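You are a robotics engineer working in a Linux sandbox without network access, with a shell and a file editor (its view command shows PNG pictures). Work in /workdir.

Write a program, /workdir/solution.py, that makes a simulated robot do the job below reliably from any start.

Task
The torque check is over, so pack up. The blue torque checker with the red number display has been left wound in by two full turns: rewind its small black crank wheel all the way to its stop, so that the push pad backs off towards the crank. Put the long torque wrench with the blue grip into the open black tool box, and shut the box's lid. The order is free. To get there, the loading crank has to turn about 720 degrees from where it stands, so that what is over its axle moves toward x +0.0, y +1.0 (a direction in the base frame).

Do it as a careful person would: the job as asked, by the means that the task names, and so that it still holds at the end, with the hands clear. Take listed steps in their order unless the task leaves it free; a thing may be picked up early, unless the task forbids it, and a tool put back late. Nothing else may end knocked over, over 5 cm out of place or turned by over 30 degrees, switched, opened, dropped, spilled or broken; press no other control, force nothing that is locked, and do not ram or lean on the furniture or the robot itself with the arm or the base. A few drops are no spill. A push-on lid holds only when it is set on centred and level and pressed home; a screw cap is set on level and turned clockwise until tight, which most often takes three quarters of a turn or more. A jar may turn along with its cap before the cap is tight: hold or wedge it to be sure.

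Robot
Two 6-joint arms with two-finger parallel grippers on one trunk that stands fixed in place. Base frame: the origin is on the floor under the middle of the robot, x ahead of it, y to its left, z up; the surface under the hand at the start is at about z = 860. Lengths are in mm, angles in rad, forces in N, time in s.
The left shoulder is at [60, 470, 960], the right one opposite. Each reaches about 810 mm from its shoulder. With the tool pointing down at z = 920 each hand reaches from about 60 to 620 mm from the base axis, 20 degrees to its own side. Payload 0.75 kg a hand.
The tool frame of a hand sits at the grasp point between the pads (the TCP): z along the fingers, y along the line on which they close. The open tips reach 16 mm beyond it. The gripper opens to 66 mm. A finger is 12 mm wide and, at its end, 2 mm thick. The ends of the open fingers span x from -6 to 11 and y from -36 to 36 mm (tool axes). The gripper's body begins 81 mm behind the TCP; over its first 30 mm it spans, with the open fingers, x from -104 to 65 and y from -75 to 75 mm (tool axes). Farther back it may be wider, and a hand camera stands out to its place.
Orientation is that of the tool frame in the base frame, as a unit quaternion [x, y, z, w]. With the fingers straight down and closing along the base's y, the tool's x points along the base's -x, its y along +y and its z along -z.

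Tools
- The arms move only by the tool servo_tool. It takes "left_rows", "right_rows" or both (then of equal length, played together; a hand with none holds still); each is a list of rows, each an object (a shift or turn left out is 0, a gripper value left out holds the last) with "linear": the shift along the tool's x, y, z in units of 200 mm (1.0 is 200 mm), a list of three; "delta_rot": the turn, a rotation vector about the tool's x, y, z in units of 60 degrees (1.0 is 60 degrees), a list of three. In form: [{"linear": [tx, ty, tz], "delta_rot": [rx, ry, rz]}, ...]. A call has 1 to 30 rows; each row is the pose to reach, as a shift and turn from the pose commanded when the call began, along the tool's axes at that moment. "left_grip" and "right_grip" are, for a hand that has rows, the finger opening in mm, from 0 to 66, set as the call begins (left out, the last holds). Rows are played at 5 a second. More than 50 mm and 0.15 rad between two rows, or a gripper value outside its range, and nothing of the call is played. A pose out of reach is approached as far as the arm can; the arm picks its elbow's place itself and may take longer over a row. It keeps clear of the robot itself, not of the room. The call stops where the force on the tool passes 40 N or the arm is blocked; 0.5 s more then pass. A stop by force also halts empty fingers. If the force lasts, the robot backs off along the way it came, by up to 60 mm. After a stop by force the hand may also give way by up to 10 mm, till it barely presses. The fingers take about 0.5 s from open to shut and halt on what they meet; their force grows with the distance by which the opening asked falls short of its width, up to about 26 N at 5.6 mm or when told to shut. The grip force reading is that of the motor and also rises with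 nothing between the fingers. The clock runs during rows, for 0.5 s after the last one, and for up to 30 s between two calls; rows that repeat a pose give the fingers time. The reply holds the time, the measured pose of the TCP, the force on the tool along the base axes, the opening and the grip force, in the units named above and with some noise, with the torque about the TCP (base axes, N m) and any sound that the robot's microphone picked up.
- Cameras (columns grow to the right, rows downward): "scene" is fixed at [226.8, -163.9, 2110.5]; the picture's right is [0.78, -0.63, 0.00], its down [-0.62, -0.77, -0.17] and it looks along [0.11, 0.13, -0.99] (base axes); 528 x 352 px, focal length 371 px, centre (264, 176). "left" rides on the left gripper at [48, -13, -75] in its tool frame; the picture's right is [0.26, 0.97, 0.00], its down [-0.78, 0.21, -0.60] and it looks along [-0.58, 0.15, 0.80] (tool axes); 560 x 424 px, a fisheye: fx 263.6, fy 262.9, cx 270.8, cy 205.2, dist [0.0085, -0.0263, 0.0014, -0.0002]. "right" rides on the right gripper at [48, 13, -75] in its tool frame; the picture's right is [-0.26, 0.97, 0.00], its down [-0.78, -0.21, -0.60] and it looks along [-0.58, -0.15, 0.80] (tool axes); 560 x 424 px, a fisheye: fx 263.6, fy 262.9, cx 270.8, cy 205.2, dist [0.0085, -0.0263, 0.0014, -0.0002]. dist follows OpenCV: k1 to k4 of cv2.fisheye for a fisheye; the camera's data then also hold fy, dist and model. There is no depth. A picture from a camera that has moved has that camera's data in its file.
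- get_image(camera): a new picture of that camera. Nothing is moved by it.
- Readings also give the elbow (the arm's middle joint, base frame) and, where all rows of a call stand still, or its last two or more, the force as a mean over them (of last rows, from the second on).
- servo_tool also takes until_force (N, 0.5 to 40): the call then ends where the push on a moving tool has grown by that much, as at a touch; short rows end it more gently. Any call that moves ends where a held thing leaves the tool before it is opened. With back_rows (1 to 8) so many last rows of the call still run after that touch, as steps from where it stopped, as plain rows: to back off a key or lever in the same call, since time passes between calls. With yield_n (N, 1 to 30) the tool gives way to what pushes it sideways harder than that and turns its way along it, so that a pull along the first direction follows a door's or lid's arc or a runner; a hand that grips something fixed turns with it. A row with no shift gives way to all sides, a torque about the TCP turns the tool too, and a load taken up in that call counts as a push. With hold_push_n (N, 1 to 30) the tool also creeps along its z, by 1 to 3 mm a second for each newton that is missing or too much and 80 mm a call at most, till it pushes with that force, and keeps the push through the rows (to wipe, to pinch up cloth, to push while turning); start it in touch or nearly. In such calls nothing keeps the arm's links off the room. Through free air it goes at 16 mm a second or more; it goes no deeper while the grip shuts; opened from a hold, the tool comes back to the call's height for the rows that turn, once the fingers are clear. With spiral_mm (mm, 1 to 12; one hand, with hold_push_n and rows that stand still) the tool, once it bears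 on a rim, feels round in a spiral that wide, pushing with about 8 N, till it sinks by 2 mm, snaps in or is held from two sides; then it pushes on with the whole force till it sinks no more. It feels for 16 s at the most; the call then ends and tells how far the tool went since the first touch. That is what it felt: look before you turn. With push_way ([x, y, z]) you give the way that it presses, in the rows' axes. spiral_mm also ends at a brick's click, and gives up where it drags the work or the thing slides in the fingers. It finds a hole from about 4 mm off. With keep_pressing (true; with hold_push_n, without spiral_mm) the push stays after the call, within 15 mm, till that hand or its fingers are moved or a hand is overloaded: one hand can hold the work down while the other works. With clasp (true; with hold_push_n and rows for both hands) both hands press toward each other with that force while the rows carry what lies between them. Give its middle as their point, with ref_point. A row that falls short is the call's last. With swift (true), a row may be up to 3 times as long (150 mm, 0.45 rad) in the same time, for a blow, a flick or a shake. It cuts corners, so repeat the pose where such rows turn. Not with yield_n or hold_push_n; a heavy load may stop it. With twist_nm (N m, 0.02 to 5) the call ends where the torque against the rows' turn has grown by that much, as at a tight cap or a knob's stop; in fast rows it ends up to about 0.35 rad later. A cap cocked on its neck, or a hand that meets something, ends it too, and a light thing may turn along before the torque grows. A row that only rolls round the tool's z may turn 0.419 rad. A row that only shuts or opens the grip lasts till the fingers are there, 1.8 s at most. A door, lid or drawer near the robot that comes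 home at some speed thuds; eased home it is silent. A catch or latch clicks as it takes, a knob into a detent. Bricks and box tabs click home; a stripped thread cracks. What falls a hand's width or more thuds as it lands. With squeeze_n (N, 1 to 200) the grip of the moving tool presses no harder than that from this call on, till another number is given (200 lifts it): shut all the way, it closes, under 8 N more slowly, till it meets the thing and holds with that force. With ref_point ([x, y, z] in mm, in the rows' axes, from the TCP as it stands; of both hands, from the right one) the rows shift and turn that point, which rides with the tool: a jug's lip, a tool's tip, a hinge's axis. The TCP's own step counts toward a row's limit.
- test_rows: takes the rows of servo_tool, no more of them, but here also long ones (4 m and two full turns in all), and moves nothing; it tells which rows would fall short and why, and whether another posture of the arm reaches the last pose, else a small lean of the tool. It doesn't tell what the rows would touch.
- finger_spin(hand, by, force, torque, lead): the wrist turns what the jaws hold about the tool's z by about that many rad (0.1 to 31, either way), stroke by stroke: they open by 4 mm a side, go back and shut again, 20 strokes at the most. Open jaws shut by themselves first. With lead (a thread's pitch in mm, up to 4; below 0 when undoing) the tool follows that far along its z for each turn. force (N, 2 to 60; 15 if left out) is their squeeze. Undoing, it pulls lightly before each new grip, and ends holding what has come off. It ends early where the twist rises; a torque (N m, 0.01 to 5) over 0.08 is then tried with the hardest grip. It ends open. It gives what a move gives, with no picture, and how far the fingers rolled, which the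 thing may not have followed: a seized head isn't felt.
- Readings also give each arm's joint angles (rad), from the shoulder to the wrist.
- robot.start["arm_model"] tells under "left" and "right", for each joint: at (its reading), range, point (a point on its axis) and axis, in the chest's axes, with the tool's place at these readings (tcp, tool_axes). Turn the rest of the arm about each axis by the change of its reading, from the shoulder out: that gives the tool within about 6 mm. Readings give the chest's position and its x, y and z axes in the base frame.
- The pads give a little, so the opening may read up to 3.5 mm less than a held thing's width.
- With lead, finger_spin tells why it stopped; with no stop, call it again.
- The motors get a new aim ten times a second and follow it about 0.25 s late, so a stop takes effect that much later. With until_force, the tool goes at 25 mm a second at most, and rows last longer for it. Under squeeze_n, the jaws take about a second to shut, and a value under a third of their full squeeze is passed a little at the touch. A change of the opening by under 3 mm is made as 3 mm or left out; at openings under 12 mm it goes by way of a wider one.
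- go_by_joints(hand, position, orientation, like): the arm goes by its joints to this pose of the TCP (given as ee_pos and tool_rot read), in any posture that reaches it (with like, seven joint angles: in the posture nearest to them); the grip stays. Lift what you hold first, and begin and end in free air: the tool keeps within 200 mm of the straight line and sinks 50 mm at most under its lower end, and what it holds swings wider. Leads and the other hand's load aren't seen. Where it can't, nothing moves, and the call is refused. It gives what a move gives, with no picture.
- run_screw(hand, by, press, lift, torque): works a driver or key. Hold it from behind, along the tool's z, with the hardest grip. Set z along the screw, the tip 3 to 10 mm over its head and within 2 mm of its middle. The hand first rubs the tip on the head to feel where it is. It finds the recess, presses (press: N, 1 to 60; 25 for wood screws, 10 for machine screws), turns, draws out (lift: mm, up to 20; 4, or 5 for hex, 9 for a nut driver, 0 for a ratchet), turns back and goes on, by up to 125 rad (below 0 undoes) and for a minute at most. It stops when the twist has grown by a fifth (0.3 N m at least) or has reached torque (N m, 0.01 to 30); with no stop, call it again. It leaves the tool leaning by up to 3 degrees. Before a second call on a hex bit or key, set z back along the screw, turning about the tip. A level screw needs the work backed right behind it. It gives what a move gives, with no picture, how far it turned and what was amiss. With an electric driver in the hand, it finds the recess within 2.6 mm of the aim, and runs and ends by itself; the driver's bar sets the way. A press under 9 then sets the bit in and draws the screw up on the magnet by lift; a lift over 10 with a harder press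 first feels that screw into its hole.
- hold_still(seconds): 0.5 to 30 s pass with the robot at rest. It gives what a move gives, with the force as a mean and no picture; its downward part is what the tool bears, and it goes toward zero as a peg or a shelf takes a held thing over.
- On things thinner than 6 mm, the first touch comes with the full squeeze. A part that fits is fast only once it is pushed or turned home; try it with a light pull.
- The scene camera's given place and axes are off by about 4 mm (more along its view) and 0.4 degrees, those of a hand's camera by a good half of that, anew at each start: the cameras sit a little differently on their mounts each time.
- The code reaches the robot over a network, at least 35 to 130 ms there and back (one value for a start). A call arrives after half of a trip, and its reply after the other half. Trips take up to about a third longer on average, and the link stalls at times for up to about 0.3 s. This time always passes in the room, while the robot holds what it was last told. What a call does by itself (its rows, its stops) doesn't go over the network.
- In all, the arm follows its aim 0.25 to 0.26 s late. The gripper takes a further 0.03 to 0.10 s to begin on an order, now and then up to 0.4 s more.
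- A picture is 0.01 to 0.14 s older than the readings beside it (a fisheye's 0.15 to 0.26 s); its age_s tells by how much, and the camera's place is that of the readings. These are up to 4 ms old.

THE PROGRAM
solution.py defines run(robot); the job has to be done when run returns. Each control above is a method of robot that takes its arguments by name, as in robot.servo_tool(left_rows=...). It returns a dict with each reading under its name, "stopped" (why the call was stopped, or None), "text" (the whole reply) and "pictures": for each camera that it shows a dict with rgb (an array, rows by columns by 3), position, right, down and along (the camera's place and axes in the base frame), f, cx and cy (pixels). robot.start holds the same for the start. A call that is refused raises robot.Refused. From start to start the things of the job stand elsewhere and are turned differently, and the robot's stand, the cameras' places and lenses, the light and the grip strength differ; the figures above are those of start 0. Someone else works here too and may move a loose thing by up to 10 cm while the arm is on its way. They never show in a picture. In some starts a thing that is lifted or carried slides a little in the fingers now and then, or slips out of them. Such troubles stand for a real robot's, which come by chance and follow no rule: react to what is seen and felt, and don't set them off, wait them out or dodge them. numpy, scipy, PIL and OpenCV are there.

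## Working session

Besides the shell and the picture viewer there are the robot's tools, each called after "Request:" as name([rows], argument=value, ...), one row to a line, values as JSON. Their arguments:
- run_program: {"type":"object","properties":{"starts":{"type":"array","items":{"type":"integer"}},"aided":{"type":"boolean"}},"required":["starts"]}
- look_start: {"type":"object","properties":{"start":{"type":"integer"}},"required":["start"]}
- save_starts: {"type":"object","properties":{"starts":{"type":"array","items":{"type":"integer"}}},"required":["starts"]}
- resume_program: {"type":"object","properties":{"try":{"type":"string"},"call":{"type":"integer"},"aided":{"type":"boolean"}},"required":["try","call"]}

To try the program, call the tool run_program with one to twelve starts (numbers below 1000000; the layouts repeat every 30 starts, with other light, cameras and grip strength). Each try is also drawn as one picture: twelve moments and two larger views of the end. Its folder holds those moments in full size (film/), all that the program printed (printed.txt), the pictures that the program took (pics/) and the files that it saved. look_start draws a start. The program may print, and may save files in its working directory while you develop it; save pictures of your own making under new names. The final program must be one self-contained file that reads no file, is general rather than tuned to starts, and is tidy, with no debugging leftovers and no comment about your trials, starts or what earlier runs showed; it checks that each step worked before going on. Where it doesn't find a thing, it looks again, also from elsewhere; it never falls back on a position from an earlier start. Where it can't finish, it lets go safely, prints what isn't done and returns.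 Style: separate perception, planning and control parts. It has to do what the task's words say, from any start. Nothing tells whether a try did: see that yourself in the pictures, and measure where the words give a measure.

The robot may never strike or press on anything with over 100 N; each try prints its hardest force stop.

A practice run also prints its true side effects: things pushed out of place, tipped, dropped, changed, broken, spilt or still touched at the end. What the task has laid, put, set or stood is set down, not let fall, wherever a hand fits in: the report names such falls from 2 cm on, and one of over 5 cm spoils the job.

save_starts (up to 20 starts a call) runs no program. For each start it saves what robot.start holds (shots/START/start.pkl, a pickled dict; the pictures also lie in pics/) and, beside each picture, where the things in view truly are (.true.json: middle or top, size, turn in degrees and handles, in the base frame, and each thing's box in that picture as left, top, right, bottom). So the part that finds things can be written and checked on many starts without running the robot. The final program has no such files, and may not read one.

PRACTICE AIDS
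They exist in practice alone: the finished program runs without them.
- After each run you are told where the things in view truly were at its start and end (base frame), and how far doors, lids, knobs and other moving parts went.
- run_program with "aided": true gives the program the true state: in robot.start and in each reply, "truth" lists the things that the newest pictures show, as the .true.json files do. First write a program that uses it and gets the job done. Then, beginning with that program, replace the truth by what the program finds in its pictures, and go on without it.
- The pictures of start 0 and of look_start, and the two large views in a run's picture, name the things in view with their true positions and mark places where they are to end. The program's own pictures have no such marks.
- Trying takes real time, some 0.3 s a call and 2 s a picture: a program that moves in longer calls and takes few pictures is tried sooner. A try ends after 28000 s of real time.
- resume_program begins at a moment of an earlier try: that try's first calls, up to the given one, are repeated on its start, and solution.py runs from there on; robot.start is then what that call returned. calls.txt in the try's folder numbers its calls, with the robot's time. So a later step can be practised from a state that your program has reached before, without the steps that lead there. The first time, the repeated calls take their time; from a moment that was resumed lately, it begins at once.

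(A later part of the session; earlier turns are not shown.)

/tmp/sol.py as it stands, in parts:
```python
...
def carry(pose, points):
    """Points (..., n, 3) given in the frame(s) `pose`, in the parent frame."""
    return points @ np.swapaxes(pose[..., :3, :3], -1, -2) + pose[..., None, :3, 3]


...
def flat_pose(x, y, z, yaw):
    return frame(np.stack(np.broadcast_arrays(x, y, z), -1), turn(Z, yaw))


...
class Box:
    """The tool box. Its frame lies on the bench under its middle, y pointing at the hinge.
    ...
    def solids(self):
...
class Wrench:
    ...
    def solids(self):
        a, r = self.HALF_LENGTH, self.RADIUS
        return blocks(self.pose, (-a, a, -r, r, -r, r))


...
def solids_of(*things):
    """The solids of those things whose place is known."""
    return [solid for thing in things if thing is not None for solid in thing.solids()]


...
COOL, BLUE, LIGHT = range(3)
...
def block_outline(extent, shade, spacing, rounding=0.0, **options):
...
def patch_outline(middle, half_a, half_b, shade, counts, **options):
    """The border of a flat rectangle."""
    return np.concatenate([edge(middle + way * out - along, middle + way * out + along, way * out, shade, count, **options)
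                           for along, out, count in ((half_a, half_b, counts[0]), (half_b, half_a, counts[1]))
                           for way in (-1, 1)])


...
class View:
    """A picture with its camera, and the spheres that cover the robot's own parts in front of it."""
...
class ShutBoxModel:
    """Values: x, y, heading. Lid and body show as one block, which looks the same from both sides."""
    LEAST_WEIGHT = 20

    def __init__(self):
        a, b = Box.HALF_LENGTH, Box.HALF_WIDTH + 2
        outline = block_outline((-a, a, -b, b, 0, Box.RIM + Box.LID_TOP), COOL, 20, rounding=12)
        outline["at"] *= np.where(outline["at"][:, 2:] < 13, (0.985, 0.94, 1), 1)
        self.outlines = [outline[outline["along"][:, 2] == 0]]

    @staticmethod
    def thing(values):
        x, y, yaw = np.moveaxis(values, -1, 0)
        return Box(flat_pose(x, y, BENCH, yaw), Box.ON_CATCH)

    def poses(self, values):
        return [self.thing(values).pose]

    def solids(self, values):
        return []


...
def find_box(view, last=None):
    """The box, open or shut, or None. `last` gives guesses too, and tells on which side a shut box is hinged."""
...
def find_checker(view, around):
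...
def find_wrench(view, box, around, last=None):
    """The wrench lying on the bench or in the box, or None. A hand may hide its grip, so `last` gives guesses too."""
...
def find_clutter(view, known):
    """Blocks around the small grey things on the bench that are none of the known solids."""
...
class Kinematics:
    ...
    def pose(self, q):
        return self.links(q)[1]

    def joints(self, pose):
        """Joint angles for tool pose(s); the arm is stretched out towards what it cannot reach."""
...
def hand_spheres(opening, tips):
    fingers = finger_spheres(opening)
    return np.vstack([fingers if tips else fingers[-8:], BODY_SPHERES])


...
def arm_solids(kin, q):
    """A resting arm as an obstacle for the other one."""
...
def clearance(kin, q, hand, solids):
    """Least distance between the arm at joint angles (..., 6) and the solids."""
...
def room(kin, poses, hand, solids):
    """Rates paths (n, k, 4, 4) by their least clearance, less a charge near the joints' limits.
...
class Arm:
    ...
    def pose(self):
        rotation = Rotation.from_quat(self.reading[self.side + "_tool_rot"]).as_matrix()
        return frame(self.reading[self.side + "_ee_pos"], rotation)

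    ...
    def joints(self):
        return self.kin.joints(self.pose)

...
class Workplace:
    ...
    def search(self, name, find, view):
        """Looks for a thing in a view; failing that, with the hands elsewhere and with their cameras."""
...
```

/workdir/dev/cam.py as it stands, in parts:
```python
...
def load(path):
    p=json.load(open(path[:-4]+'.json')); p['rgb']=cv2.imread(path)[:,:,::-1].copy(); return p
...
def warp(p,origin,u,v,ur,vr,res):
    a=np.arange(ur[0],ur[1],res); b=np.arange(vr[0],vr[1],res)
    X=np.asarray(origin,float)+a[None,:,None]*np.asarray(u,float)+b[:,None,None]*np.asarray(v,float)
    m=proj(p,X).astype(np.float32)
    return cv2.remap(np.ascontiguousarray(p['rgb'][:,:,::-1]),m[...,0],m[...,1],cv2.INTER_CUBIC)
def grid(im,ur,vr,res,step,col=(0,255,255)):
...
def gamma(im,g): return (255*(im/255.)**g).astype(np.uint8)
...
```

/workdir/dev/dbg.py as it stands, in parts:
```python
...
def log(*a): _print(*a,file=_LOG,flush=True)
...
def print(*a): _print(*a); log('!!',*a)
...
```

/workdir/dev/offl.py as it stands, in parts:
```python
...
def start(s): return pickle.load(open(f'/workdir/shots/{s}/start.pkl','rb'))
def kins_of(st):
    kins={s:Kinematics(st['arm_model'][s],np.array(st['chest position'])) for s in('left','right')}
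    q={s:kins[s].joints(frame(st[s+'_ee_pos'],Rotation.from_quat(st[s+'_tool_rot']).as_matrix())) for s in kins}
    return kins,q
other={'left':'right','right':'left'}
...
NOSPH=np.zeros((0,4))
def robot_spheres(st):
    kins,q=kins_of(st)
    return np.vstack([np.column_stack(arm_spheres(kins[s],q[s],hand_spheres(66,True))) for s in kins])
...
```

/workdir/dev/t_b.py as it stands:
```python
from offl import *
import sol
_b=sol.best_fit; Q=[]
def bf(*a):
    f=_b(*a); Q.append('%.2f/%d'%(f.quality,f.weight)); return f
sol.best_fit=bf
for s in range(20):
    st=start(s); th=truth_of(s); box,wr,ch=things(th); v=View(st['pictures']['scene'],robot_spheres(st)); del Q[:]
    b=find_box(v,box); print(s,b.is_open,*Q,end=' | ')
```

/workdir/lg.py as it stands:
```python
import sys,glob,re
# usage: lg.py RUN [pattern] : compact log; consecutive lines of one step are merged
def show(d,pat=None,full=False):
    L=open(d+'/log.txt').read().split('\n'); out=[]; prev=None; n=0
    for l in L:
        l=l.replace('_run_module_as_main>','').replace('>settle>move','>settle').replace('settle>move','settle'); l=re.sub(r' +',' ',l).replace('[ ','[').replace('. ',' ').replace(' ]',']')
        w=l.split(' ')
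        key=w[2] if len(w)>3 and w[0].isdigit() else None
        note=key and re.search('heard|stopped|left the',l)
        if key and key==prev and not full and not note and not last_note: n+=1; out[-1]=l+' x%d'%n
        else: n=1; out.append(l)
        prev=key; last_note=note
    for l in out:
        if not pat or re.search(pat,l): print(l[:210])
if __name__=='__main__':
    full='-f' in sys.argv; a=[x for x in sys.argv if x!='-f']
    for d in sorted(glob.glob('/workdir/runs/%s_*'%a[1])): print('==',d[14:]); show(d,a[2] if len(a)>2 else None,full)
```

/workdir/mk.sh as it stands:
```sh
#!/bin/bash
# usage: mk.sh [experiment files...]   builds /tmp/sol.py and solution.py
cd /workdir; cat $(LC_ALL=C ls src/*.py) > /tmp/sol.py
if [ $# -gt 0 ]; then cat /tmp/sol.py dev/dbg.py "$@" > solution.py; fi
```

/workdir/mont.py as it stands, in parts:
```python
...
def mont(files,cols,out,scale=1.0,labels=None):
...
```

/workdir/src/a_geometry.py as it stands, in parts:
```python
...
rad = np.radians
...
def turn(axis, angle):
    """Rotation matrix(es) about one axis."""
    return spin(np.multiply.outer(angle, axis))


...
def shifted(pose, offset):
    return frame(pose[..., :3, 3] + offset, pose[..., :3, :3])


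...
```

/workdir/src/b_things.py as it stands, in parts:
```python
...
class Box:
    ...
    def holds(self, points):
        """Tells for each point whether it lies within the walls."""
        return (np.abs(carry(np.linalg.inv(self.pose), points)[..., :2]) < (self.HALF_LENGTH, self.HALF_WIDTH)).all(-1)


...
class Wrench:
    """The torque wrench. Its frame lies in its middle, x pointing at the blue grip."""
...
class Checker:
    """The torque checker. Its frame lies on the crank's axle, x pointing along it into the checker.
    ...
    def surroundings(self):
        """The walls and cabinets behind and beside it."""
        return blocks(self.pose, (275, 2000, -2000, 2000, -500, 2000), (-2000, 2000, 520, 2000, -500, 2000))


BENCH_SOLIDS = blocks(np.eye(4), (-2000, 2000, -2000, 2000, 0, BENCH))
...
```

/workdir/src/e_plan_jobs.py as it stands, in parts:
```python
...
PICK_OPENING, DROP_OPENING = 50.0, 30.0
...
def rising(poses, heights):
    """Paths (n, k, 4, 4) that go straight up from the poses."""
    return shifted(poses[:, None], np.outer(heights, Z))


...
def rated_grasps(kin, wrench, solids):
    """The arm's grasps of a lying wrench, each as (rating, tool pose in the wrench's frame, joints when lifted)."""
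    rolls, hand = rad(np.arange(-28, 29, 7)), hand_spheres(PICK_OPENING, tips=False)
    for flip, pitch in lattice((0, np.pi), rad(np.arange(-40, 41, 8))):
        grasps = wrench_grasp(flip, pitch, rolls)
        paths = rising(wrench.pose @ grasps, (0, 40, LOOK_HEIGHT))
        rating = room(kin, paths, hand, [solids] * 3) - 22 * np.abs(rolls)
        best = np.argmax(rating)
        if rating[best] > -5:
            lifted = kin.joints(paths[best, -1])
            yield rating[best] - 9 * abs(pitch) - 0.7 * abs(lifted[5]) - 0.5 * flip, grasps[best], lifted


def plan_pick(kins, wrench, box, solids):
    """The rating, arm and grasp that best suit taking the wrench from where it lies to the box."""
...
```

View /workdir/runs/012_start9/film.png

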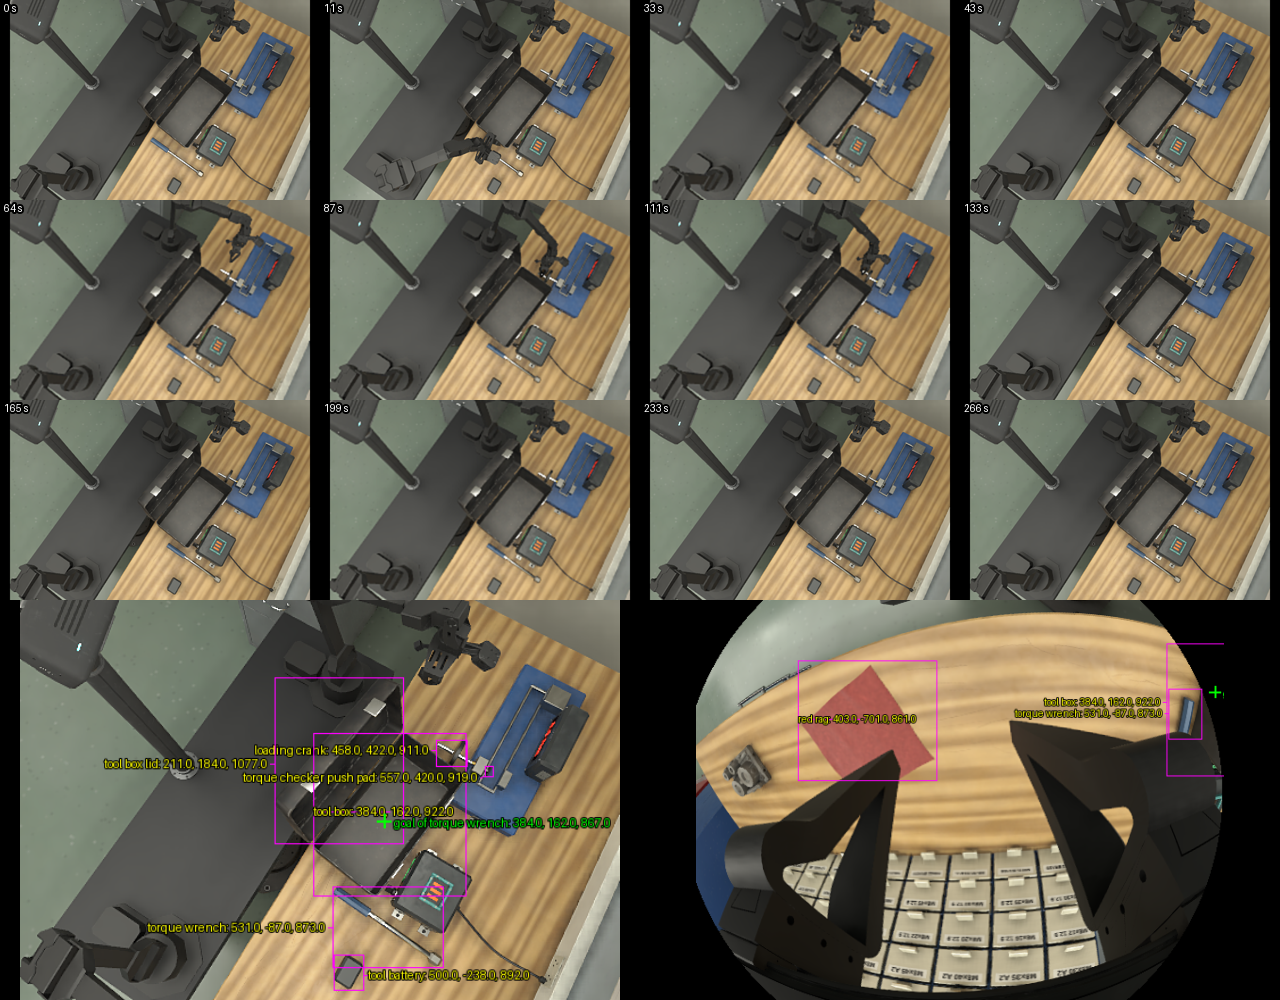

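```bash
cd /workdir; python lg.py 012 -f | awk '/==/{p=($2=="012_start4")} p' | awk '/plan_cranking/{p=1} p' | cut -c1-130 | head -42;  python lg.py 012 -f | awk '/==/{p=($2=="012_start5")} p' | awk '/plan_cranking/{p=1} p' | cut -c1-130 | head -30; python lg.py 012 -f | awk '/==/{p=($2=="012_start9")} p' | awk '/plan_cranking/{p=1} p' | cut -c1-130 | head -24
```

```text
 # plan_cranking 11 left z[0.17 -0.63 -0.75] x[-1 -0.1 -0.1]
154 l grip 4 [299.2 470.7 1158.6] o65.9 F [2 0 4] e1.39 W[422, 12, 877] -90/0 B[441, 10] 91 L-0.0
158 l travel>travel 13 [526.9 322.4 1022.5] o65.9 F [-15 2 -3] e1.29 C0.0 peg[15.1 6 88]
 # sight_crank [575.9 269.6 916.1] a-4 true [570.0, 270.0, 915.0] w179 q0.61 [575.89 269.58 916.15 -0.01 -0.07 0.1 0.05]
162 l grip 4 [528.3 321.6 1022.2] o34.0 F [-15 2 -3] e1.29 C0.0 peg[16.4 6.5 87]
163 l settle 3 [532.9 289.4 982.5] o34.0 F [4 1 5] e1.34 C0.0 peg[12.1 5.9 35.9]
164 l settle 1 [533.9 292.6 981.3] o34.0 F [8 -2 2] e1.34 C0.0 peg[13.3 2.9 36.8]
165 l wind>settle 5 [532.2 271.5 956.6] o34.0 F [4 0 6] e1.38 C0.0 peg[6.2 3.1 5]
168 l wind>grip 4 [531.9 270.4 955.5] o15.1 F [3 1 6] e1.38 C0.0 peg[5.6 3.2 3.6]
169 l wind 4 [532.3 281.2 954] o14.8 F [8 -6 8] e1.39 C17.9 peg[6 3.8 3.7]
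171 l wind 4 [533 298.8 937.8] o14.6 F [2 -1 10] e1.42 C59.3 peg[6.4 4.1 1.8]
172 l wind 4 [533.6 300.8 915.7] o14.0 F [-1 -1 9] e1.45 C92.0 peg[6.2 4.3 -2.5]
174 l wind 4 [534.1 292.3 894.2] o13.4 F [-6 2 7] e1.47 C123.5 peg[6 4 -6.9]
176 l wind>grip 4 [533 292.3 888.7] o24.4 F [-2 2 4] e1.47 C123.7 peg[4.3 0.4 -10.8]
177 l wind>settle 3 [532.8 303.8 901.9] o24.5 F [-1 -2 -10] e1.46 C118.1 peg[6.4 -0.3 3]
179 l wind>grip 4 [532.5 301 905.3] o15.5 F [14 -5 0] e1.45 C118.0 peg[6.2 4 3.9]
181 l wind 4 [533.9 292 894.3] o14.6 F [-2 4 7] e1.47 C136.0 peg[7.1 4.3 0.7]
182 l wind 4 [534.4 280.6 885.2] o13.9 F [-22 10 3] e1.46 C155.8 peg[7.1 4.2 -1.7]
184 l wind 4 [534.6 280.5 884.8] o13.4 F [-1 0 1] e1.46 C156.2 peg[7.2 4.1 -2.1] stopped in row 4 (left hand): the force on the to
185 l relax 1 [534.5 280.5 884.8] o13.4 F [11 -3 -3] e1.46 C156.2 peg[7.1 4.1 -2.1]
186 l grip 4 [533.5 274.2 892.6] o39.5 F [4 -5 0] e1.46 C156.2 peg[6.3 13.8 -0.2]
188 l move 5 [523.1 304.2 929.9] o40.5 F [16 -2 -4] e1.50 C156.2 peg[5.2 14.9 48.7]
189 l move 5 [525.2 329.3 1023.5] o40.5 F [0 -1 -9] e1.32 C156.2 peg[24.4 56.5 134.2]
191 l grip 4 [525.5 330.5 1025.6] o65.9 F [-1 0 -8] e1.32 C156.2 peg[25.4 56 136.8]
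 # sight_crank [572.9 270.7 918.8] a156 true [570.0, 270.0, 915.0] w186 q0.62 [572.91 270.73 918.77 -0.01 -0.07 0.1 0.05]
196 l go_home>travel>travel 12 [293.3 472.2 1159.6] o65.9 F [10 0 8] e1.42 W[422, 12, 877] -90/0 B[441, 10] 91 L-0.0
197 l travel>settle 1 [293.3 471.1 1159.3] o65.9 F [-8 0 -11] e1.42 W[422, 12, 877] -90/0 B[441, 10] 91 L-0.0
198 l travel>settle 1 [298.3 469.5 1158.3] o65.9 F [-8 1 -12] e1.40 W[422, 12, 877] -90/0 B[441, 10] 91 L-0.0
 # find_box [434.8 9.8 860] 90.8 lid 2 w109 q0.31 w58 q0.38 
 # find_checker [569.6 266.6 915] -0.4 w250 q0.64 
 # plan_cranking 11 left z[0.17 -0.63 -0.75] x[-1 -0.1 -0.1]
204 l grip 4 [298.9 469.4 1159.3] o65.9 F [-6 1 -8] e1.40 W[422, 12, 877] -90/0 B[441, 10] 91 L-0.0
207 l travel>travel 13 [528.3 321.2 1020.1] o65.9 F [-14 2 -2] e1.28 C156.2 peg[22.6 59.4 127.1]
 # sight_crank [577.1 268.2 915.6] a158 true [570.0, 270.0, 915.0] w180 q0.61 [577.13 268.16 915.58 -0.01 -0.08 0.1 0.06]
211 l grip 4 [529.9 319.9 1019.8] o34.0 F [-6 2 1] e1.28 C156.2 peg[24.5 60.7 125.4]
213 l settle 6 [534.8 302.7 913.5] o34.0 F [4 1 6] e1.43 C156.2 peg[13.4 5.4 33.7]
214 l settle 1 [535.5 307.2 911.5] o34.0 F [16 -2 -2] e1.43 C156.2 peg[14.3 0.5 34.9]
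214 l settle 1 [535 308.2 912.1] o34.0 F [18 -1 -3] e1.45 C156.2 peg[14.3 0.1 35.9]
216 l wind>settle 5 [533.2 285.7 891.3] o33.9 F [4 3 8] e1.47 C156.2 peg[7.4 4 6.2]
217 l wind>settle 1 [534.9 285 891.4] o33.7 F [-19 4 5] e1.46 C156.2 peg[9 4.5 5.6]
218 l wind>settle 1 [535.1 285.1 891.3] o33.5 F [2 3 11] e1.46 C156.2 peg[9.2 4.4 5.6]
220 l wind>grip 4 [534.6 282.3 888] o14.7 F [0 -1 6] e1.46 C156.2 peg[7.9 4.6 1.4]
 # plan_cranking 26 left z[0.17 -0.49 -0.85] x[-1 -0.1 -0.2]
176 l grip 4 [294.5 470.5 1159.7] o65.8 F [6 -1 4] e1.40 W[482, 127, 877] -105/0 B[464, 134] -103 L-0.0
180 l travel>travel 14 [537.3 474.9 1027.9] o65.8 F [-18 -5 -5] e1.11 C0.0 peg[25.3 -8.5 92.1]
 # sight_crank [566.3 414.8 907.9] a0 true [570.0, 420.0, 915.0] w183 q0.55 [566.35 414.82 907.88 -0.02 0.06 0.05 -0.06]
184 l grip 4 [539.8 475.9 1028.1] o33.9 F [-5 -1 1] e1.10 C0.0 peg[28.5 -9.3 92.1]
185 l settle 4 [524 435.6 973.6] o33.9 F [20 4 1] e1.34 C0.0 peg[1.3 -1.6 28.4]
186 l settle 1 [523.5 435.3 974.5] o33.9 F [11 2 -4] e1.34 C0.0 peg[1 -0.9 29.1]
187 l settle 1 [523.7 434.7 977] o33.9 F [12 1 -2] e1.34 C0.0 peg[1.7 0.9 30.9]
188 l wind>settle 5 [523.2 419.5 951.4] o33.9 F [3 2 7] e1.42 C0.0 peg[-3.5 1.2 1.6]
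189 l wind>settle 1 [522.9 418.2 948.9] o33.9 F [-17 -1 -2] e1.42 C0.0 peg[-4.3 1.1 -1.1]
192 l wind>grip 4 [523.6 417 949.7] o16.5 F [-13 -2 0] e1.41 C0.3 peg[-3.6 2.5 -1.2]
193 l wind 4 [524.3 429.2 947.4] o15.9 F [-4 -4 9] e1.40 C21.5 peg[-3 3 -2.]
194 l wind 4 [524.9 444.1 927.5] o15.4 F [2 -2 10] e1.42 C63.8 peg[-2.9 4.7 -5.2]
196 l wind 4 [525.2 444.6 906.6] o13.9 F [2 -2 11] e1.46 C93.1 peg[-3.5 5.7 -10.4]
197 l wind 4 [525.1 437.2 887.2] o13.0 F [2 2 10] e1.48 C121.5 peg[-4.3 6.2 -14.4]
199 l wind>grip 4 [524 437.4 880.6] o23.8 F [4 2 5] e1.49 C121.8 peg[-6.3 2.7 -19.8]
200 l wind>settle 3 [524.8 447 893.4] o24.1 F [-1 -4 -9] e1.45 C115.8 peg[-3.4 1.1 -7.8]
200 l wind>settle 1 [524.6 447.6 895.9] o24.1 F [19 2 -3] e1.46 C115.5 peg[-3.3 1.8 -5.3]
203 l wind>grip 4 [524.5 445 899] o16.2 F [17 -2 -1] e1.46 C115.5 peg[-3.1 5.6 -4]
204 l wind 4 [525 438.2 889] o13.9 F [2 1 8] e1.49 C125.9 peg[-3.5 6 -8.7]
206 l wind 4 [525.2 429.9 880] o13.6 F [4 8 4] e1.51 C141.7 peg[-4.1 6.6 -12.4]
207 l wind 4 [525.2 423 874.4] o13.9 F [14 14 -6] e1.52 C153.7 peg[-4.4 6 -13.6]
208 l relax 1 [525.1 423 874.2] o13.9 F [5 -1 0] e1.52 C153.9 peg[-4.5 6 -13.7]
210 l grip 4 [525.6 416.8 880.5] o38.9 F [0 -5 1] e1.52 C153.8 peg[-3.7 14.2 -11.4]
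211 l move 5 [517.4 442 919.6] o39.7 F [-1 -1 -9] e1.50 C153.8 peg[-2.8 10.9 35.8]
213 l move 6 [534.9 478.4 1030.3] o39.7 F [-19 -6 -7] e1.12 C153.8 peg[33.8 34.3 145]
214 l grip 4 [535.3 479.3 1031.3] o65.8 F [-15 -3 -4] e1.11 C153.8 peg[33.8 34 146.4]
 # sight_crank [564.5 413.8 909.7] a154 true [570.0, 420.0, 915.0] w183 q0.55 [564.48 413.79 909.68 -0.02 0.07 0.05 -0.06]
221 l go_home>travel>travel 14 [296.9 472.8 1160.9] o65.8 F [11 2 9] e1.39 W[482, 127, 877] -105/0 B[464, 134] -103 L-0.0
 # find_box None w107 q0.35 w58 q0.39 
 # plan_cranking 15 left z[0.17 -0.56 -0.81] x[-1 -0.1 -0.1]
62 l grip 4 [300.3 469.8 1158.4] o66.0 F [0 0 0] e1.39 W[531, -87, 873] 177/0 B[384, 162] 83 L105.0
64 l travel>travel 8 [425.9 478 1022.5] o66.0 F [2 0 6] e1.62 C0.0 peg[14.6 -6 91.5]
 # sight_crank [472.9 418.7 915.3] a0 true [470.0, 420.0, 915.0] w173 q0.54 [472.91 418.7 915.32 -0 -0.01 -0.03 -0.1]
68 l grip 4 [426.2 478.6 1021.1] o34.0 F [-4 -4 0] e1.62 C0.0 peg[14.8 -7.1 90.7]
69 l settle 3 [429.9 441.7 982.5] o34.0 F [0 2 6] e1.73 C0.0 peg[9.5 1.1 38]
71 l wind>settle 5 [429.4 422 955] o34.0 F [0 2 6] e1.80 C0.0 peg[3.3 1.2 4.8]
74 l wind>grip 4 [428.2 419 953.7] o15.2 F [-4 -1 3] e1.81 C1.8 peg[1.5 3.8 1.6]
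75 l wind 4 [429.6 435 951.4] o16.1 F [-9 -6 4] e1.79 C27.9 peg[3.3 3.8 3.3]
77 l wind 4 [430 447.4 932.7] o14.4 F [1 -4 10] e1.82 C64.5 peg[3 5.2 -1]
78 l wind 4 [430.7 448.7 911.8] o14.0 F [0 -1 11] e1.84 C94.8 peg[3.1 5 -4.4]
80 l wind 4 [431.6 440.2 891.9] o13.8 F [1 1 10] e1.87 C128.2 peg[3.7 5.7 -6.1]
81 l wind>grip 4 [429.5 440 886.7] o23.8 F [2 1 5] e1.88 C128.8 peg[0.9 2.1 -9.5]
82 l wind>settle 3 [430.1 451.5 901.7] o23.9 F [1 -2 -10] e1.85 C125.8 peg[4.3 0.9 6.9]
85 l wind>grip 4 [430.3 450 905.3] o17.0 F [2 -5 -1] e1.84 C125.5 peg[4.9 4.2 8.9]
86 l wind 4 [430.4 439.3 894.7] o16.8 F [0 4 12] e1.88 C146.3 peg[4.7 4.7 6.5]
87 l wind 4 [430.8 425.2 886.1] o15.7 F [2 6 5] e1.90 C166.6 peg[4.2 5.2 1.8]
89 l wind 4 [430.2 409.9 882.6] o14.8 F [20 7 -13] e1.91 C189.9 peg[3 4.3 -1.5]
90 l wind 4 [427.9 392.8 892.1] o15.0 F [6 0 -13] e1.90 C223.0 peg[1 4.4 0.6]
92 l wind>grip 4 [428.7 391.6 898.1] o24.2 F [2 1 -10] e1.90 C223.4 peg[2.4 8.2 3.8]
93 l wind>settle 2 [429.8 386.5 887.5] o23.9 F [2 2 6] e1.92 C223.4 peg[1.5 6.4 -7.9]
95 l wind>grip 4 [429.6 386.3 886.2] o13.1 F [3 5 7] e1.92 C226.5 peg[1 4.4 -9.2]
97 l wind 4 [428.5 380.3 901.7] o13.8 F [4 1 -15] e1.90 C252.2 peg[0.6 4.2 -5.8]
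98 l wind 4 [428.4 381.9 923.6] o14.2 F [3 -6 -15] e1.87 C283.8 peg[1.1 3.7 -2.1]
```

```bash
cd /workdir; python lg.py 012 | awk '/==/{p=($2=="012_start4")} p' | awk '/plan_cranking/{exit} 1' | cut -c1-150 | grep -v -E 'find_checker|go_home|travel>settle|relax'
```

```text
== 012_start4
 # find_box [437.2 8.6 860] 90.5 lid 105 w151 q0.58 w58 q0.31 
 # find_wrench [464 -352.3 873] 179.7 w82 q0.60 w0 q0.00 
 # plan_pick 11 right z[-0.53 0 -0.85] x[0.8 -0 -0.5]
7 r approach>grip 4 [300.5 -469.6 1158.4] o50.0 F [1 1 2] e1.39 W[472, -353, 873] 179/0 B[440, 9] 91 L105.0
10 r approach>travel>travel 12 [449.8 -352.5 985] o50.0 F [2 0 7] e1.85 W[472, -353, 873] 179/0 B[440, 9] 91 L105.0
 # find_box [437.1 8.5 860] 90.6 lid 105 w151 q0.58 w58 q0.31 
 # find_wrench [467.8 -352 873] 179.4 w56 q0.62 w0 q0.00 
14 r pick>settle 4 [450.2 -352.2 929.3] o50.0 F [2 1 7] e1.95 W[472, -353, 873] 179/0 B[440, 9] 91 L105.0
 # sight_lying_wrench [464 -353.9 873] 179.8 w56 q0.38 [-7.22 1.68 0 0 -0]
15 r pick>settle 1 [450.1 -356.2 920.9] o50.0 F [2 2 8] e1.98 W[472, -353, 873] 179/0 B[440, 9] 91 L105.0
16 r pick>grip 4 [449.8 -356.6 919] o36.0 F [2 2 6] e1.98 W[472, -353, 873] 179/0 B[440, 9] 91 L105.0
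18 r pick>settle 3 [451.9 -354.4 895.6] o36.0 F [3 1 8] e2.01 W[472, -353, 873] 179/0 B[440, 9] 91 L105.0
22 r pick>touch_down 1 [450.5 -353.6 879.7] o35.6 F [-4 0 13] e2.03 W[472, -353, 873] 179/0 B[440, 9] 91 L105.0 x5
24 r pick>grip 4 [450.5 -353.4 880.6] o15.5 F [5 2 0] e2.03 W[472, -356, 873] 179/0 B[440, 9] 91 L105.0
27 r pick>move 9 [450 -351 986.9] o0.0 F [-2 -1 2] e1.84 W[469, -356, 873] 179/0 B[440, 9] 91 L105.0 heard: thud stopped in row 9 (right hand): the he
!! Trouble: the right arm was stopped: stopped in row 9 (right hand): the held thing left the tool; the commanded pose is now the measured one
 # find_box [437.1 8.7 860] 90.6 lid 105 w151 q0.58 w58 q0.31 
 # find_wrench [462.2 -354.6 873] 179.6 w82 q0.61 w0 q0.00 
 # plan_pick 11 right z[-0.53 0 -0.85] x[0.8 -0 -0.5]
37 r approach>grip 4 [297.9 -466.8 1164.2] o50.0 F [5 0 2] e1.38 W[469, -356, 873] 179/0 B[440, 9] 91 L105.0
40 r approach>travel>travel 12 [448.1 -353.1 990.8] o50.0 F [2 -1 7] e1.85 W[469, -356, 873] 179/0 B[440, 9] 91 L105.0
 # find_box [437.1 8.6 860] 90.6 lid 105 w151 q0.58 w58 q0.31 
 # find_wrench [464.3 -354.5 873] 179.7 w56 q0.62 w0 q0.00 
44 r pick>settle 1 [448.5 -352.5 931] o50.0 F [-1 1 7] e1.96 W[469, -356, 873] 179/0 B[440, 9] 91 L105.0 x2
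 # sight_lying_wrench [462.2 -356.7 873] 179.4 w56 q0.42 [-6.96 2.11 0 -0 0]
46 r pick>settle 1 [449.6 -357.7 921.5] o50.0 F [1 2 8] e1.98 W[469, -356, 873] 179/0 B[440, 9] 91 L105.0
47 r pick>grip 4 [449.6 -357.9 920.5] o36.0 F [-2 0 4] e1.98 W[469, -356, 873] 179/0 B[440, 9] 91 L105.0
48 r pick>settle 3 [449.6 -357.8 897] o36.0 F [2 2 7] e2.01 W[469, -356, 873] 179/0 B[440, 9] 91 L105.0
52 r pick>touch_down 1 [450 -354.8 879.7] o35.6 F [-4 1 15] e2.04 W[469, -356, 873] 179/0 B[440, 9] 91 L105.0 x5
55 r pick>grip 4 [450 -354.3 880.1] o15.5 F [-2 -1 0] e2.04 W[469, -357, 873] 179/0 B[440, 9] 91 L105.0
57 r pick>move 9 [448 -355 978.8] o15.5 F [1 1 -15] e1.86 W[466, -357, 971] 179/1 B[440, 9] 91 L105.0
62 r carry_over_box>travel>travel 21 [425 -3.5 1094] o15.5 F [-19 -14 -10] e0.86 W[422, 13, 1095] -89/31 B[440, 9] 91 L105.0
 # find_box [437.3 8.1 860] 90.5 lid 105 w141 q0.55 w41 q0.33 
 # held_wrench_slide 1.1417163866330355 w49 q0.73 [1.14 -5.22 0 -0.01 0]
72 r lay_in_box 22 [424.2 -4 911.5] o15.5 F [-21 -20 -7] e0.86 W[422, 11, 905] -89/14 B[440, 9] 91 L105.0
73 r lay_in_box>settle 1 [425.4 -5.8 906.8] o15.5 F [3 3 1] e0.86 W[423, 9, 900] -89/14 B[440, 9] 91 L105.0 x2
78 r lay_in_box>set_down>touch_down 1 [426.4 -3.6 885.2] o15.5 F [5 1 5] e0.89 W[424, 11, 879] -90/14 B[440, 9] 91 L105.0 x6
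80 r lay_in_box>set_down>grip 4 [425.5 -2.7 887.2] o29.5 F [-7 -5 -2] e0.88 W[421, 12, 877] -90/0 B[441, 10] 91 L105.0
85 r lay_in_box>back_out 22 [425.9 -5.6 1110.8] o29.5 F [-2 0 -9] e0.85 W[421, 12, 877] -90/0 B[441, 10] 91 L105.0
 # find_box [437.9 9.1 860] 90.7 lid 105 w151 q0.58 w58 q0.32 
 # find_wrench [417.8 10 877] -90.4 w82 q0.21 w82 q0.76 
 # find_box [438 9.1 860] 90.7 lid 105 w151 q0.58 w58 q0.32 
 # plan_tipping 15 left [[200.0, 10.0, 1119.0], [382.0, 12.0, 1142.0]] z[0.7 -0.2 -0.7]
100 l tip>reach_for>grip 4 [301.1 470.4 1158] o0.0 F [1 1 0] e1.39 W[421, 12, 877] -90/0 B[441, 10] 91 L105.0
109 l reach_for>travel>travel 38 [201.2 9.2 1110.7] o0.0 F [-1 -2 7] e1.15 W[421, 12, 877] -90/0 B[441, 10] 91 L105.0
 # find_box [437.9 9.1 860] 90.7 lid 105 w151 q0.58 w58 q0.35 
118 l tip 23 [381.2 12.9 1145.7] o0.0 F [-9 18 -9] e0.82 W[422, 12, 877] -90/0 B[441, 10] 91 L2.2
 # find_box [433.6 9.5 860] 90.6 lid 2 w109 q0.28 w54 q0.41 
 # find_box [434 9.8 860] 90.6 lid 2 w109 q0.27 w58 q0.39 
 # plan_pressing 16 right [[502.0, -125.0, 1090.0], [502.0, -125.0, 1052.0]] z[0.4 0.3 -0.9]
131 r press>reach_for>grip 4 [291.8 -470 1164] o0.0 F [5 1 5] e1.40 W[422, 12, 877] -90/0 B[441, 10] 91 L2.2
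134 r reach_for>travel>travel 15 [498 -123.1 1098.4] o0.0 F [-16 -13 -10] e0.85 W[422, 12, 877] -90/0 B[441, 10] 91 L2.2
 # find_box None w88 q0.29 w58 q0.34 
139 r press>move 3 [502.6 -126.5 1067.5] o0.0 F [10 6 7] e0.93 W[422, 12, 877] -90/0 B[441, 10] 91 L2.2
140 r press 1 [503.2 -126.3 1064.8] o0.0 F [18 12 13] e0.97 W[422, 12, 877] -90/0 B[441, 10] 91 L1.6 x2
141 r press 1 [500.7 -124.9 1060] o0.0 F [8 5 16] e0.98 W[422, 12, 877] -90/0 B[441, 10] 91 L-0.0 heard: click
142 r press>move 3 [500.4 -122.9 1091.8] o0.0 F [-18 -14 -10] e0.84 W[422, 12, 877] -90/0 B[441, 10] 91 L-0.0
 # find_box [434.7 8.7 860] 90.6 lid 2 w107 q0.30 w58 q0.40 
 # find_box [434.8 9.8 860] 90.8 lid 2 w109 q0.30 w58 q0.40 Traceback (most recent call last):
  File "/workdir/lg.py", line 17, in <module>
    for d in sorted(glob.glob('/workdir/runs/%s_*'%a[1])): print('==',d[14:]); show(d,a[2] if len(a)>2 else None,full)
                                                                               ~~~~^^^^^^^^^^^^^^^^^^^^^^^^^^^^^^^^^^^
  File "/workdir/lg.py", line 14, in show
    if not pat or re.search(pat,l): print(l[:210])
                                    ~~~~~^^^^^^^^^
BrokenPipeError: [Errno 32] Broken pipe
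```

```bash
cd /workdir/dev; cat > t_a.py <<'E'
from offl import *
from cam import warp
import glob,re
SH=[]
for run,val in (('011_start0',(454.1,-213.3,-18.1)),('011_start1',(425.8,-65.1,-73.7)),('012_start2',None),('012_start3',None),('012_start4',None),('012_start5',None),('012_start12',None)):
    if val is None:
        m=re.search(r'find_box \[\s*([-\d.]+)\s+([-\d.]+)\s+860\.\s*\] ([-\d.]+)',open('/workdir/runs/'+run+'/log.txt').read()); val=tuple(map(float,m.groups()))
    SH.append((sorted(glob.glob('/workdir/runs/'+run+'/pics/*_scene.png'))[-1],val))
if __name__=='__main__':
    ims=[]
    for f,val in SH:
        R=turn(Z,rad(val[2])); ims.append(gamma(warp(load(f),(val[0],val[1],860+175),R[:,0],-R[:,1],(-240,240),(-140,140),1.0),0.8))
    from cam import grid
    ims.append(grid(np.mean(ims,0).astype(np.uint8),(-240,240),(-140,140),1.0,40))
    mont(ims,3,'/workdir/v/a.png')
E
python t_a.py
```

```text
(no output)
```

View /workdir/v/a.png

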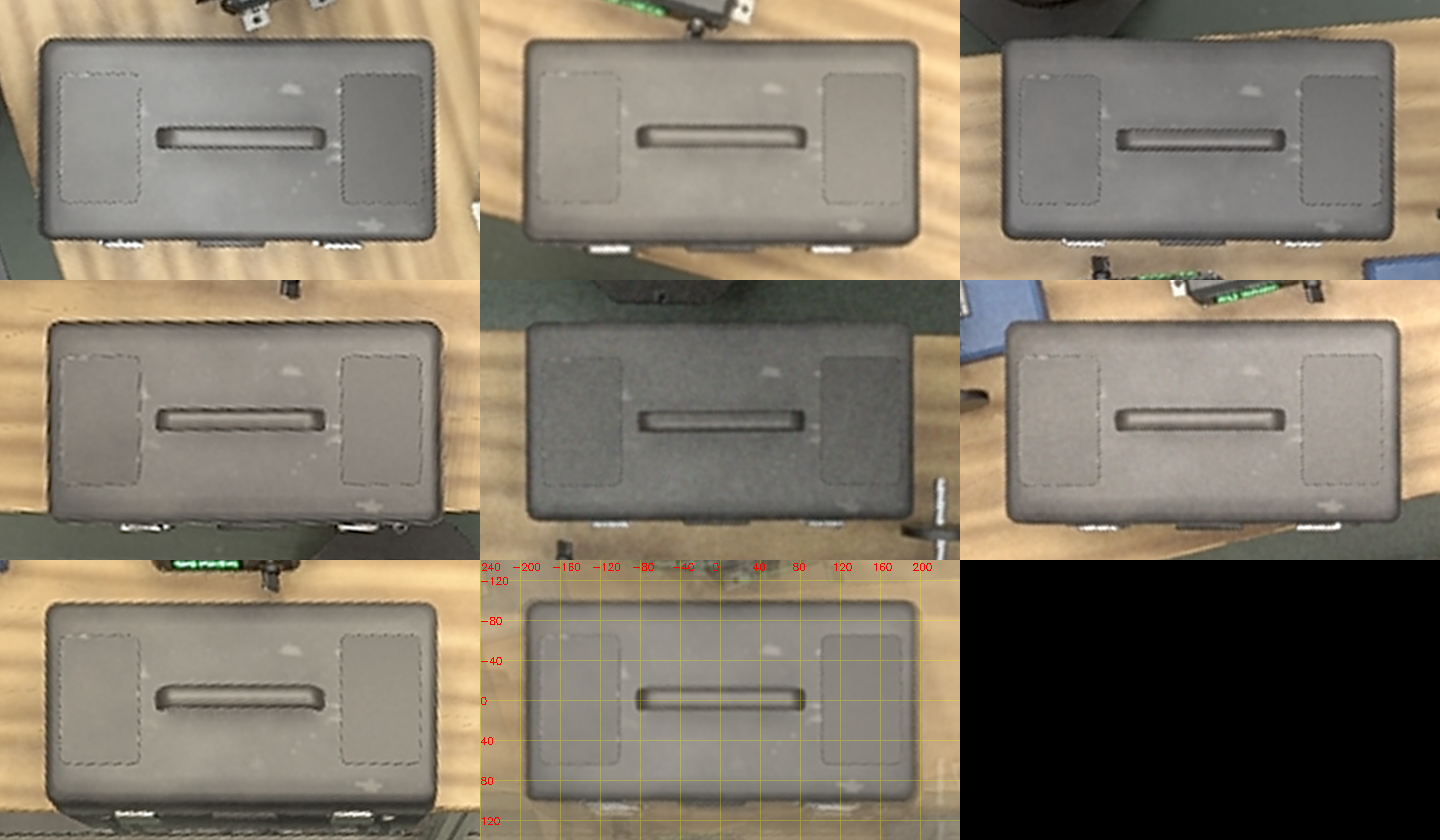

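```bash
cd /workdir; python - <<'E'
p='src/cc_models.py'; s=open(p).read()
s=s.replace('''        a, b = Box.HALF_LENGTH, Box.HALF_WIDTH + 2
        outline = block_outline((-a, a, -b, b, 0, Box.RIM + Box.LID_TOP), COOL, 20, rounding=12)
        outline["at"] *= np.where(outline["at"][:, 2:] < 13, (0.985, 0.94, 1), 1)
        self.outlines = [outline[outline["along"][:, 2] == 0]]''','''        a, b, top = Box.HALF_LENGTH, Box.HALF_WIDTH, Box.RIM + Box.LID_TOP
        block = block_outline((-a, a, -b, b, 0, top), COOL, 20, rounding=12)
        block["at"] *= np.where(block["at"][:, 2:] < 13, (0.985, 0.94, 1), 1)
        handle = patch_outline((top + 5) * Z, 85 * X, 13 * Y, LIGHT, (10, 3), weight=-1, depth=3)
        self.outlines = [np.concatenate([block[block["along"][:, 2] == 0], handle])]''').replace("LEAST_WEIGHT = 20","LEAST_WEIGHT = 35")
open(p,'w').write(s)
E
./mk.sh; cd dev; cat > t_c.py <<'E'
from t_a import *
import sol
_b=sol.best_fit; Q=[]
def bf(*a):
    f=_b(*a); Q.append('%.2f/%d'%(f.quality,f.weight)); return f
sol.best_fit=bf
for f,val in SH:
    v=View(load(f),NOSPH); del Q[:]; last=Box(flat_pose(val[0],val[1],860,rad(val[2])),rad(105)); b=find_box(v,last)
    print(f[14:25],b.is_open,(np.linalg.inv(last.pose)@b.pose)[:2,3],*Q)
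E
python t_c.py; python t_b.py; cat > t_d.py <<'E'
from offl import *
st=start(9); kins,q=kins_of(st); v=View(load('/workdir/runs/012_start9/pics/'+sorted(__import__('os').listdir('/workdir/runs/012_start9/pics'))[-1]),robot_spheres(st))
box=find_box(v); ch=find_checker(v,box.solids()); w=find_wrench(v,box,ch.solids()); cl=find_clutter(v,solids_of(box,ch,w))
from cam import warp,grid
im=warp(v.picture,(0,0,873),X,-Y,(200,760),(-400,400),1.0)
def draw(p,h,c): 
    pts=carry(p,np.array([[1,1,0],[1,-1,0],[-1,-1,0],[-1,1,0]])*h); cv2.polylines(im,[np.int32(np.c_[pts[:,0]-200,400-pts[:,1]])],True,c,1)
for p,h in cl: draw(p,h,(0,0,255))
for p,h in box.solids()[:5]+w.solids(): draw(p,h,(0,255,0))
cv2.imwrite('/workdir/v/a.png',im)
E
python t_d.py
```

```text
011_start0/ False [-0.96  1.54] 0.28/99 0.60/82
011_start1/ False [1.15 2.11] 0.26/98 0.53/82
012_start2/ False [-0.75  0.35] 0.31/113 0.56/91
012_start3/ False [-0.16  0.03] 0.20/127 0.51/82
012_start4/ False [ 0.18 -0.07] 0.30/109 0.46/82
012_start5/ False [0.53 0.09] 0.34/107 0.44/82
012_start12 False [0.11 0.67] 0.21/107 0.55/82
0 True 0.71/140 0.18/82 | 1 True 0.68/138 0.24/82 | 2 True 0.61/151 0.24/82 | 3 True 0.52/147 0.25/82 | 4 True 0.58/151 0.28/68 | 5 True 0.58/153 0.26/82 | 6 True 0.56/103 0.27/82 | 7 True 0.65/122 0.22/82 | 8 True 0.55/140 0.25/82 | 9 True 0.62/128 0.37/82 | 10 True 0.62/128 0.27/61 | 11 True 0.58/132 0.37/82 | 12 True 0.67/122 0.25/82 | 13 True 0.59/99 0.30/82 | 14 True 0.63/151 0.21/82 | 15 True 0.55/126 0.21/82 | 16 True 0.61/138 0.24/82 | 17 True 0.62/128 0.34/82 | 18 True 0.61/151 0.37/82 | 19 True 0.70/151 0.28/82 | 
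```

View /workdir/v/a.png

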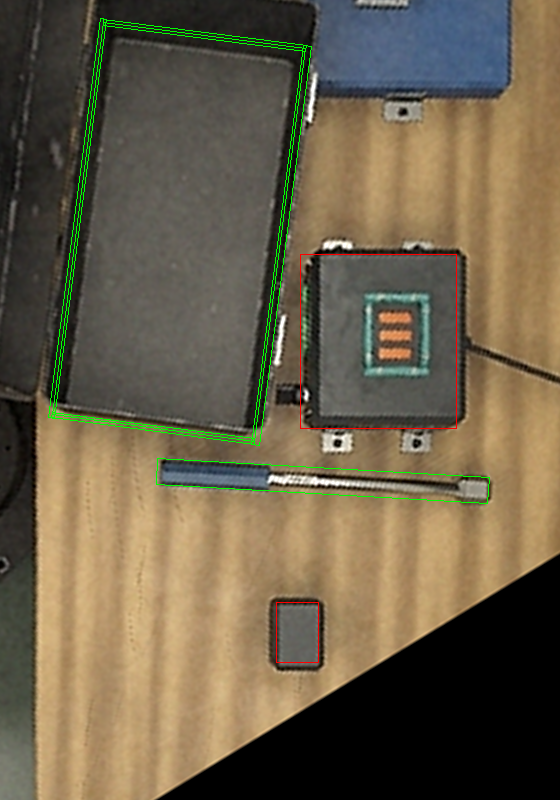

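```bash
cd /workdir; python - <<'E'
p='src/e_plan_jobs.py'; s=open(p).read()
s=s.replace("rolls, hand = rad(np.arange(-28, 29, 7))","rolls, hand = rad(np.arange(-40, 41, 5))")
s=s.replace("rating = room(kin, paths, hand, [solids] * 3) - 22 * np.abs(rolls)","rating = room(kin, paths, hand, [solids] * 3) - 12 * np.abs(rolls) - 12 * rolls ** 2").replace("if rating[best] > -5:","if rating[best] > -12:")
open(p,'w').write(s)
E
./mk.sh; cd dev; cat > scenes.py <<'E'
from offl import *
import os
def scene(s):
    f='/workdir/shots/%d/seen.pkl'%s
    st=start(s); kins,q=kins_of(st)
    if not os.path.exists(f):
        v=View(st['pictures']['scene'],robot_spheres(st)); box=find_box(v); ch=find_checker(v,box.solids()); w=find_wrench(v,box,ch.solids()); cl=find_clutter(v,solids_of(box,ch,w))
        pickle.dump((box.pose,ch.pose,w.pose,cl),open(f,'wb'))
    b,c,w,cl=pickle.load(open(f,'rb'))
    return kins,q,Box(b,rad(105)),Checker(c),Wrench(w),cl
def obst(kins,q,ch,cl,*things): return {sd:BENCH_SOLIDS+ch.surroundings()+cl+solids_of(*things)+arm_solids(kins[other[sd]],q[other[sd]]) for sd in kins}
def gap(pts,solids):
    return min(np.linalg.norm(np.maximum(np.abs((pts-p[:3,3])@p[:3,:3])-h,0),axis=1).min() for p,h in solids)
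def shoved(w,box,ch,cl,rng):
    while True:
        a=rng.uniform(0,2*np.pi); w2=Wrench(shifted(w.pose,rng.uniform(50,100)*np.array([np.cos(a),np.sin(a),0])))
        pts=carry(w2.pose,np.outer(np.linspace(-155,155,30),X))
        if gap(pts,cl+solids_of(box,ch))>23 and not box.holds(pts).any() and pts[:,0].min()>ch.pose[0,3]-260 and pts[:,0].max()<ch.pose[0,3]+250: return w2
E
cat > t_rand.py <<'E'
from scenes import *
for s in map(int,sys.argv[1:]):
    kins,q,box,ch,w,cl=scene(s); rng=np.random.default_rng(s); sol=obst(kins,q,ch,cl,box,ch); out=[]
    for k in range(9):
        w2=shoved(w,box,ch,cl,rng) if k else w
        r,side,g=plan_pick(kins,w2,box,sol)
        if side is None: out.append('NONE'); continue
        c=clearance(kins[side],kins[side].joints(rising((w2.pose@g)[None],(0,40,110))[0]),hand_spheres(PICK_OPENING,False),sol[side]).min()
        out.append('%.0f/%.0f%s r%.0f'%(r,c,side[0],abs(np.degrees(np.arctan2(g[1,2],-g[2,2])))))
    print(s,' | '.join(out),flush=True)
E
time (python t_rand.py $(seq 0 9) > /tmp/o1 & python t_rand.py $(seq 10 19) > /tmp/o2; wait); cat /tmp/o1 /tmp/o2
```

```text
0 23/27r r5 | 23/43r r0 | 18/24r r15 | 23/29r r15 | 22/27r r10 | 23/39r r0 | 13/19r r25 | 19/25r r15 | 23/43r r0
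1 20/27r r0 | 20/30r r5 | 17/24r r5 | 19/28r r0 | 20/28r r5 | 18/29r r5 | 19/25r r0 | 18/30r r10 | 19/29r r0
2 15/24r r0 | 12/20r r5 | 13/20r r0 | 15/24r r0 | -4/9r r25 | 15/24r r0 | 12/20r r5 | 15/24r r0 | 13/20r r0
3 13/22r r15 | -0/12r r30 | 21/29r r0 | 21/29r r0 | 21/29r r0 | 12/21r r20 | 18/26r r10 | 7/17r r25 | 21/29r r0
4 12/25r r5 | 12/29r r0 | 12/29r r0 | 11/21r r10 | 11/25r r5 | 12/25r r5 | 12/29r r0 | 13/29r r0 | 9/18r r5
5 -4/20r r5 | -3/24r r0 | -3/20r r5 | -2/24r r0 | -5/16r r10 | -5/16r r10 | -5/16r r10 | -4/20r r5 | -5/16r r10
6 11/24r r0 | 10/20r r5 | 2/11r r10 | 10/20r r5 | 8/17r r5 | 11/24r r0 | 11/24r r0 | -5/5r r15 | -2/13r r20
7 22/30r r0 | 17/20r r0 | 11/18r r25 | 17/19r r0 | 11/17r r25 | 18/25r r15 | 20/27r r10 | 20/27r r15 | 13/18r r20
8 7/16r r5 | 3/9r r0 | -5/5r r15 | -9/5r r25 | 11/24r r0 | 10/19r r5 | -14/-10r r5 | 6/16r r10 | -14/-11r r0
9 -4/8r r20 | 9/20r r0 | -6/-1r r0 | -16/1r r25 | -4/8r r20 | -11/6r r25 | -4/8r r20 | -6/6r r20 | -7/3r r20
10 16/33r r0 | -7/5r r35 | 16/33r r0 | 2/11r r20 | 5/13r r20 | -7/5r r35 | 16/33r r0 | 2/11r r25 | 8/17r r20
11 20/29r r0 | 21/29r r0 | 21/29r r0 | 21/29r r0 | 8/18r r20 | 21/29r r0 | 5/15r r25 | 21/29r r0 | 21/29r r0
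12 21/29r r0 | 20/29r r0 | 15/23r r0 | -7/3r r30 | 21/29r r0 | 20/29r r0 | 20/29r r0 | 20/29r r0 | 20/29r r0
13 20/33r r0 | 20/27r r0 | 20/33r r0 | 9/19r r25 | 21/29r r0 | 9/19r r25 | 17/25r r15 | 21/29r r0 | 20/32r r0
14 23/28r r0 | 19/23r r10 | 16/22r r20 | 7/13r r25 | 22/26r r10 | 9/15r r25 | 11/19r r25 | 19/23r r10 | 15/22r r20
15 2/12r r15 | -17/-11r r5 | 7/24r r0 | 0/14r r15 | -11/-3r r20 | -15/9r r25 | 6/24r r0 | 3/17r r15 | -16/-3r r25
16 13/22r r15 | 15/33r r0 | 9/13r r5 | 7/10r r5 | -2/7r r25 | 15/33r r0 | -3/4r r30 | 15/33r r0 | 6/12r r15
17 16/25r r0 | 16/29r r0 | 14/24r r0 | 16/29r r0 | 16/29r r0 | 16/29r r0 | 16/29r r0 | 16/29r r0 | 16/29r r0
18 22/29r r5 | 23/28r r10 | 23/41r r0 | 13/20r r25 | 4/11r r30 | 23/28r r10 | 23/41r r0 | 15/22r r10 | 19/26r r20
19 22/33r r0 | 17/24r r20 | 10/14r r5 | 22/30r r5 | 7/15r r30 | 13/22r r25 | 19/24r r10 | 13/21r r25 | 20/27r r10
real	1m20.218s
user	2m31.230s
sys	0m2.359s
```

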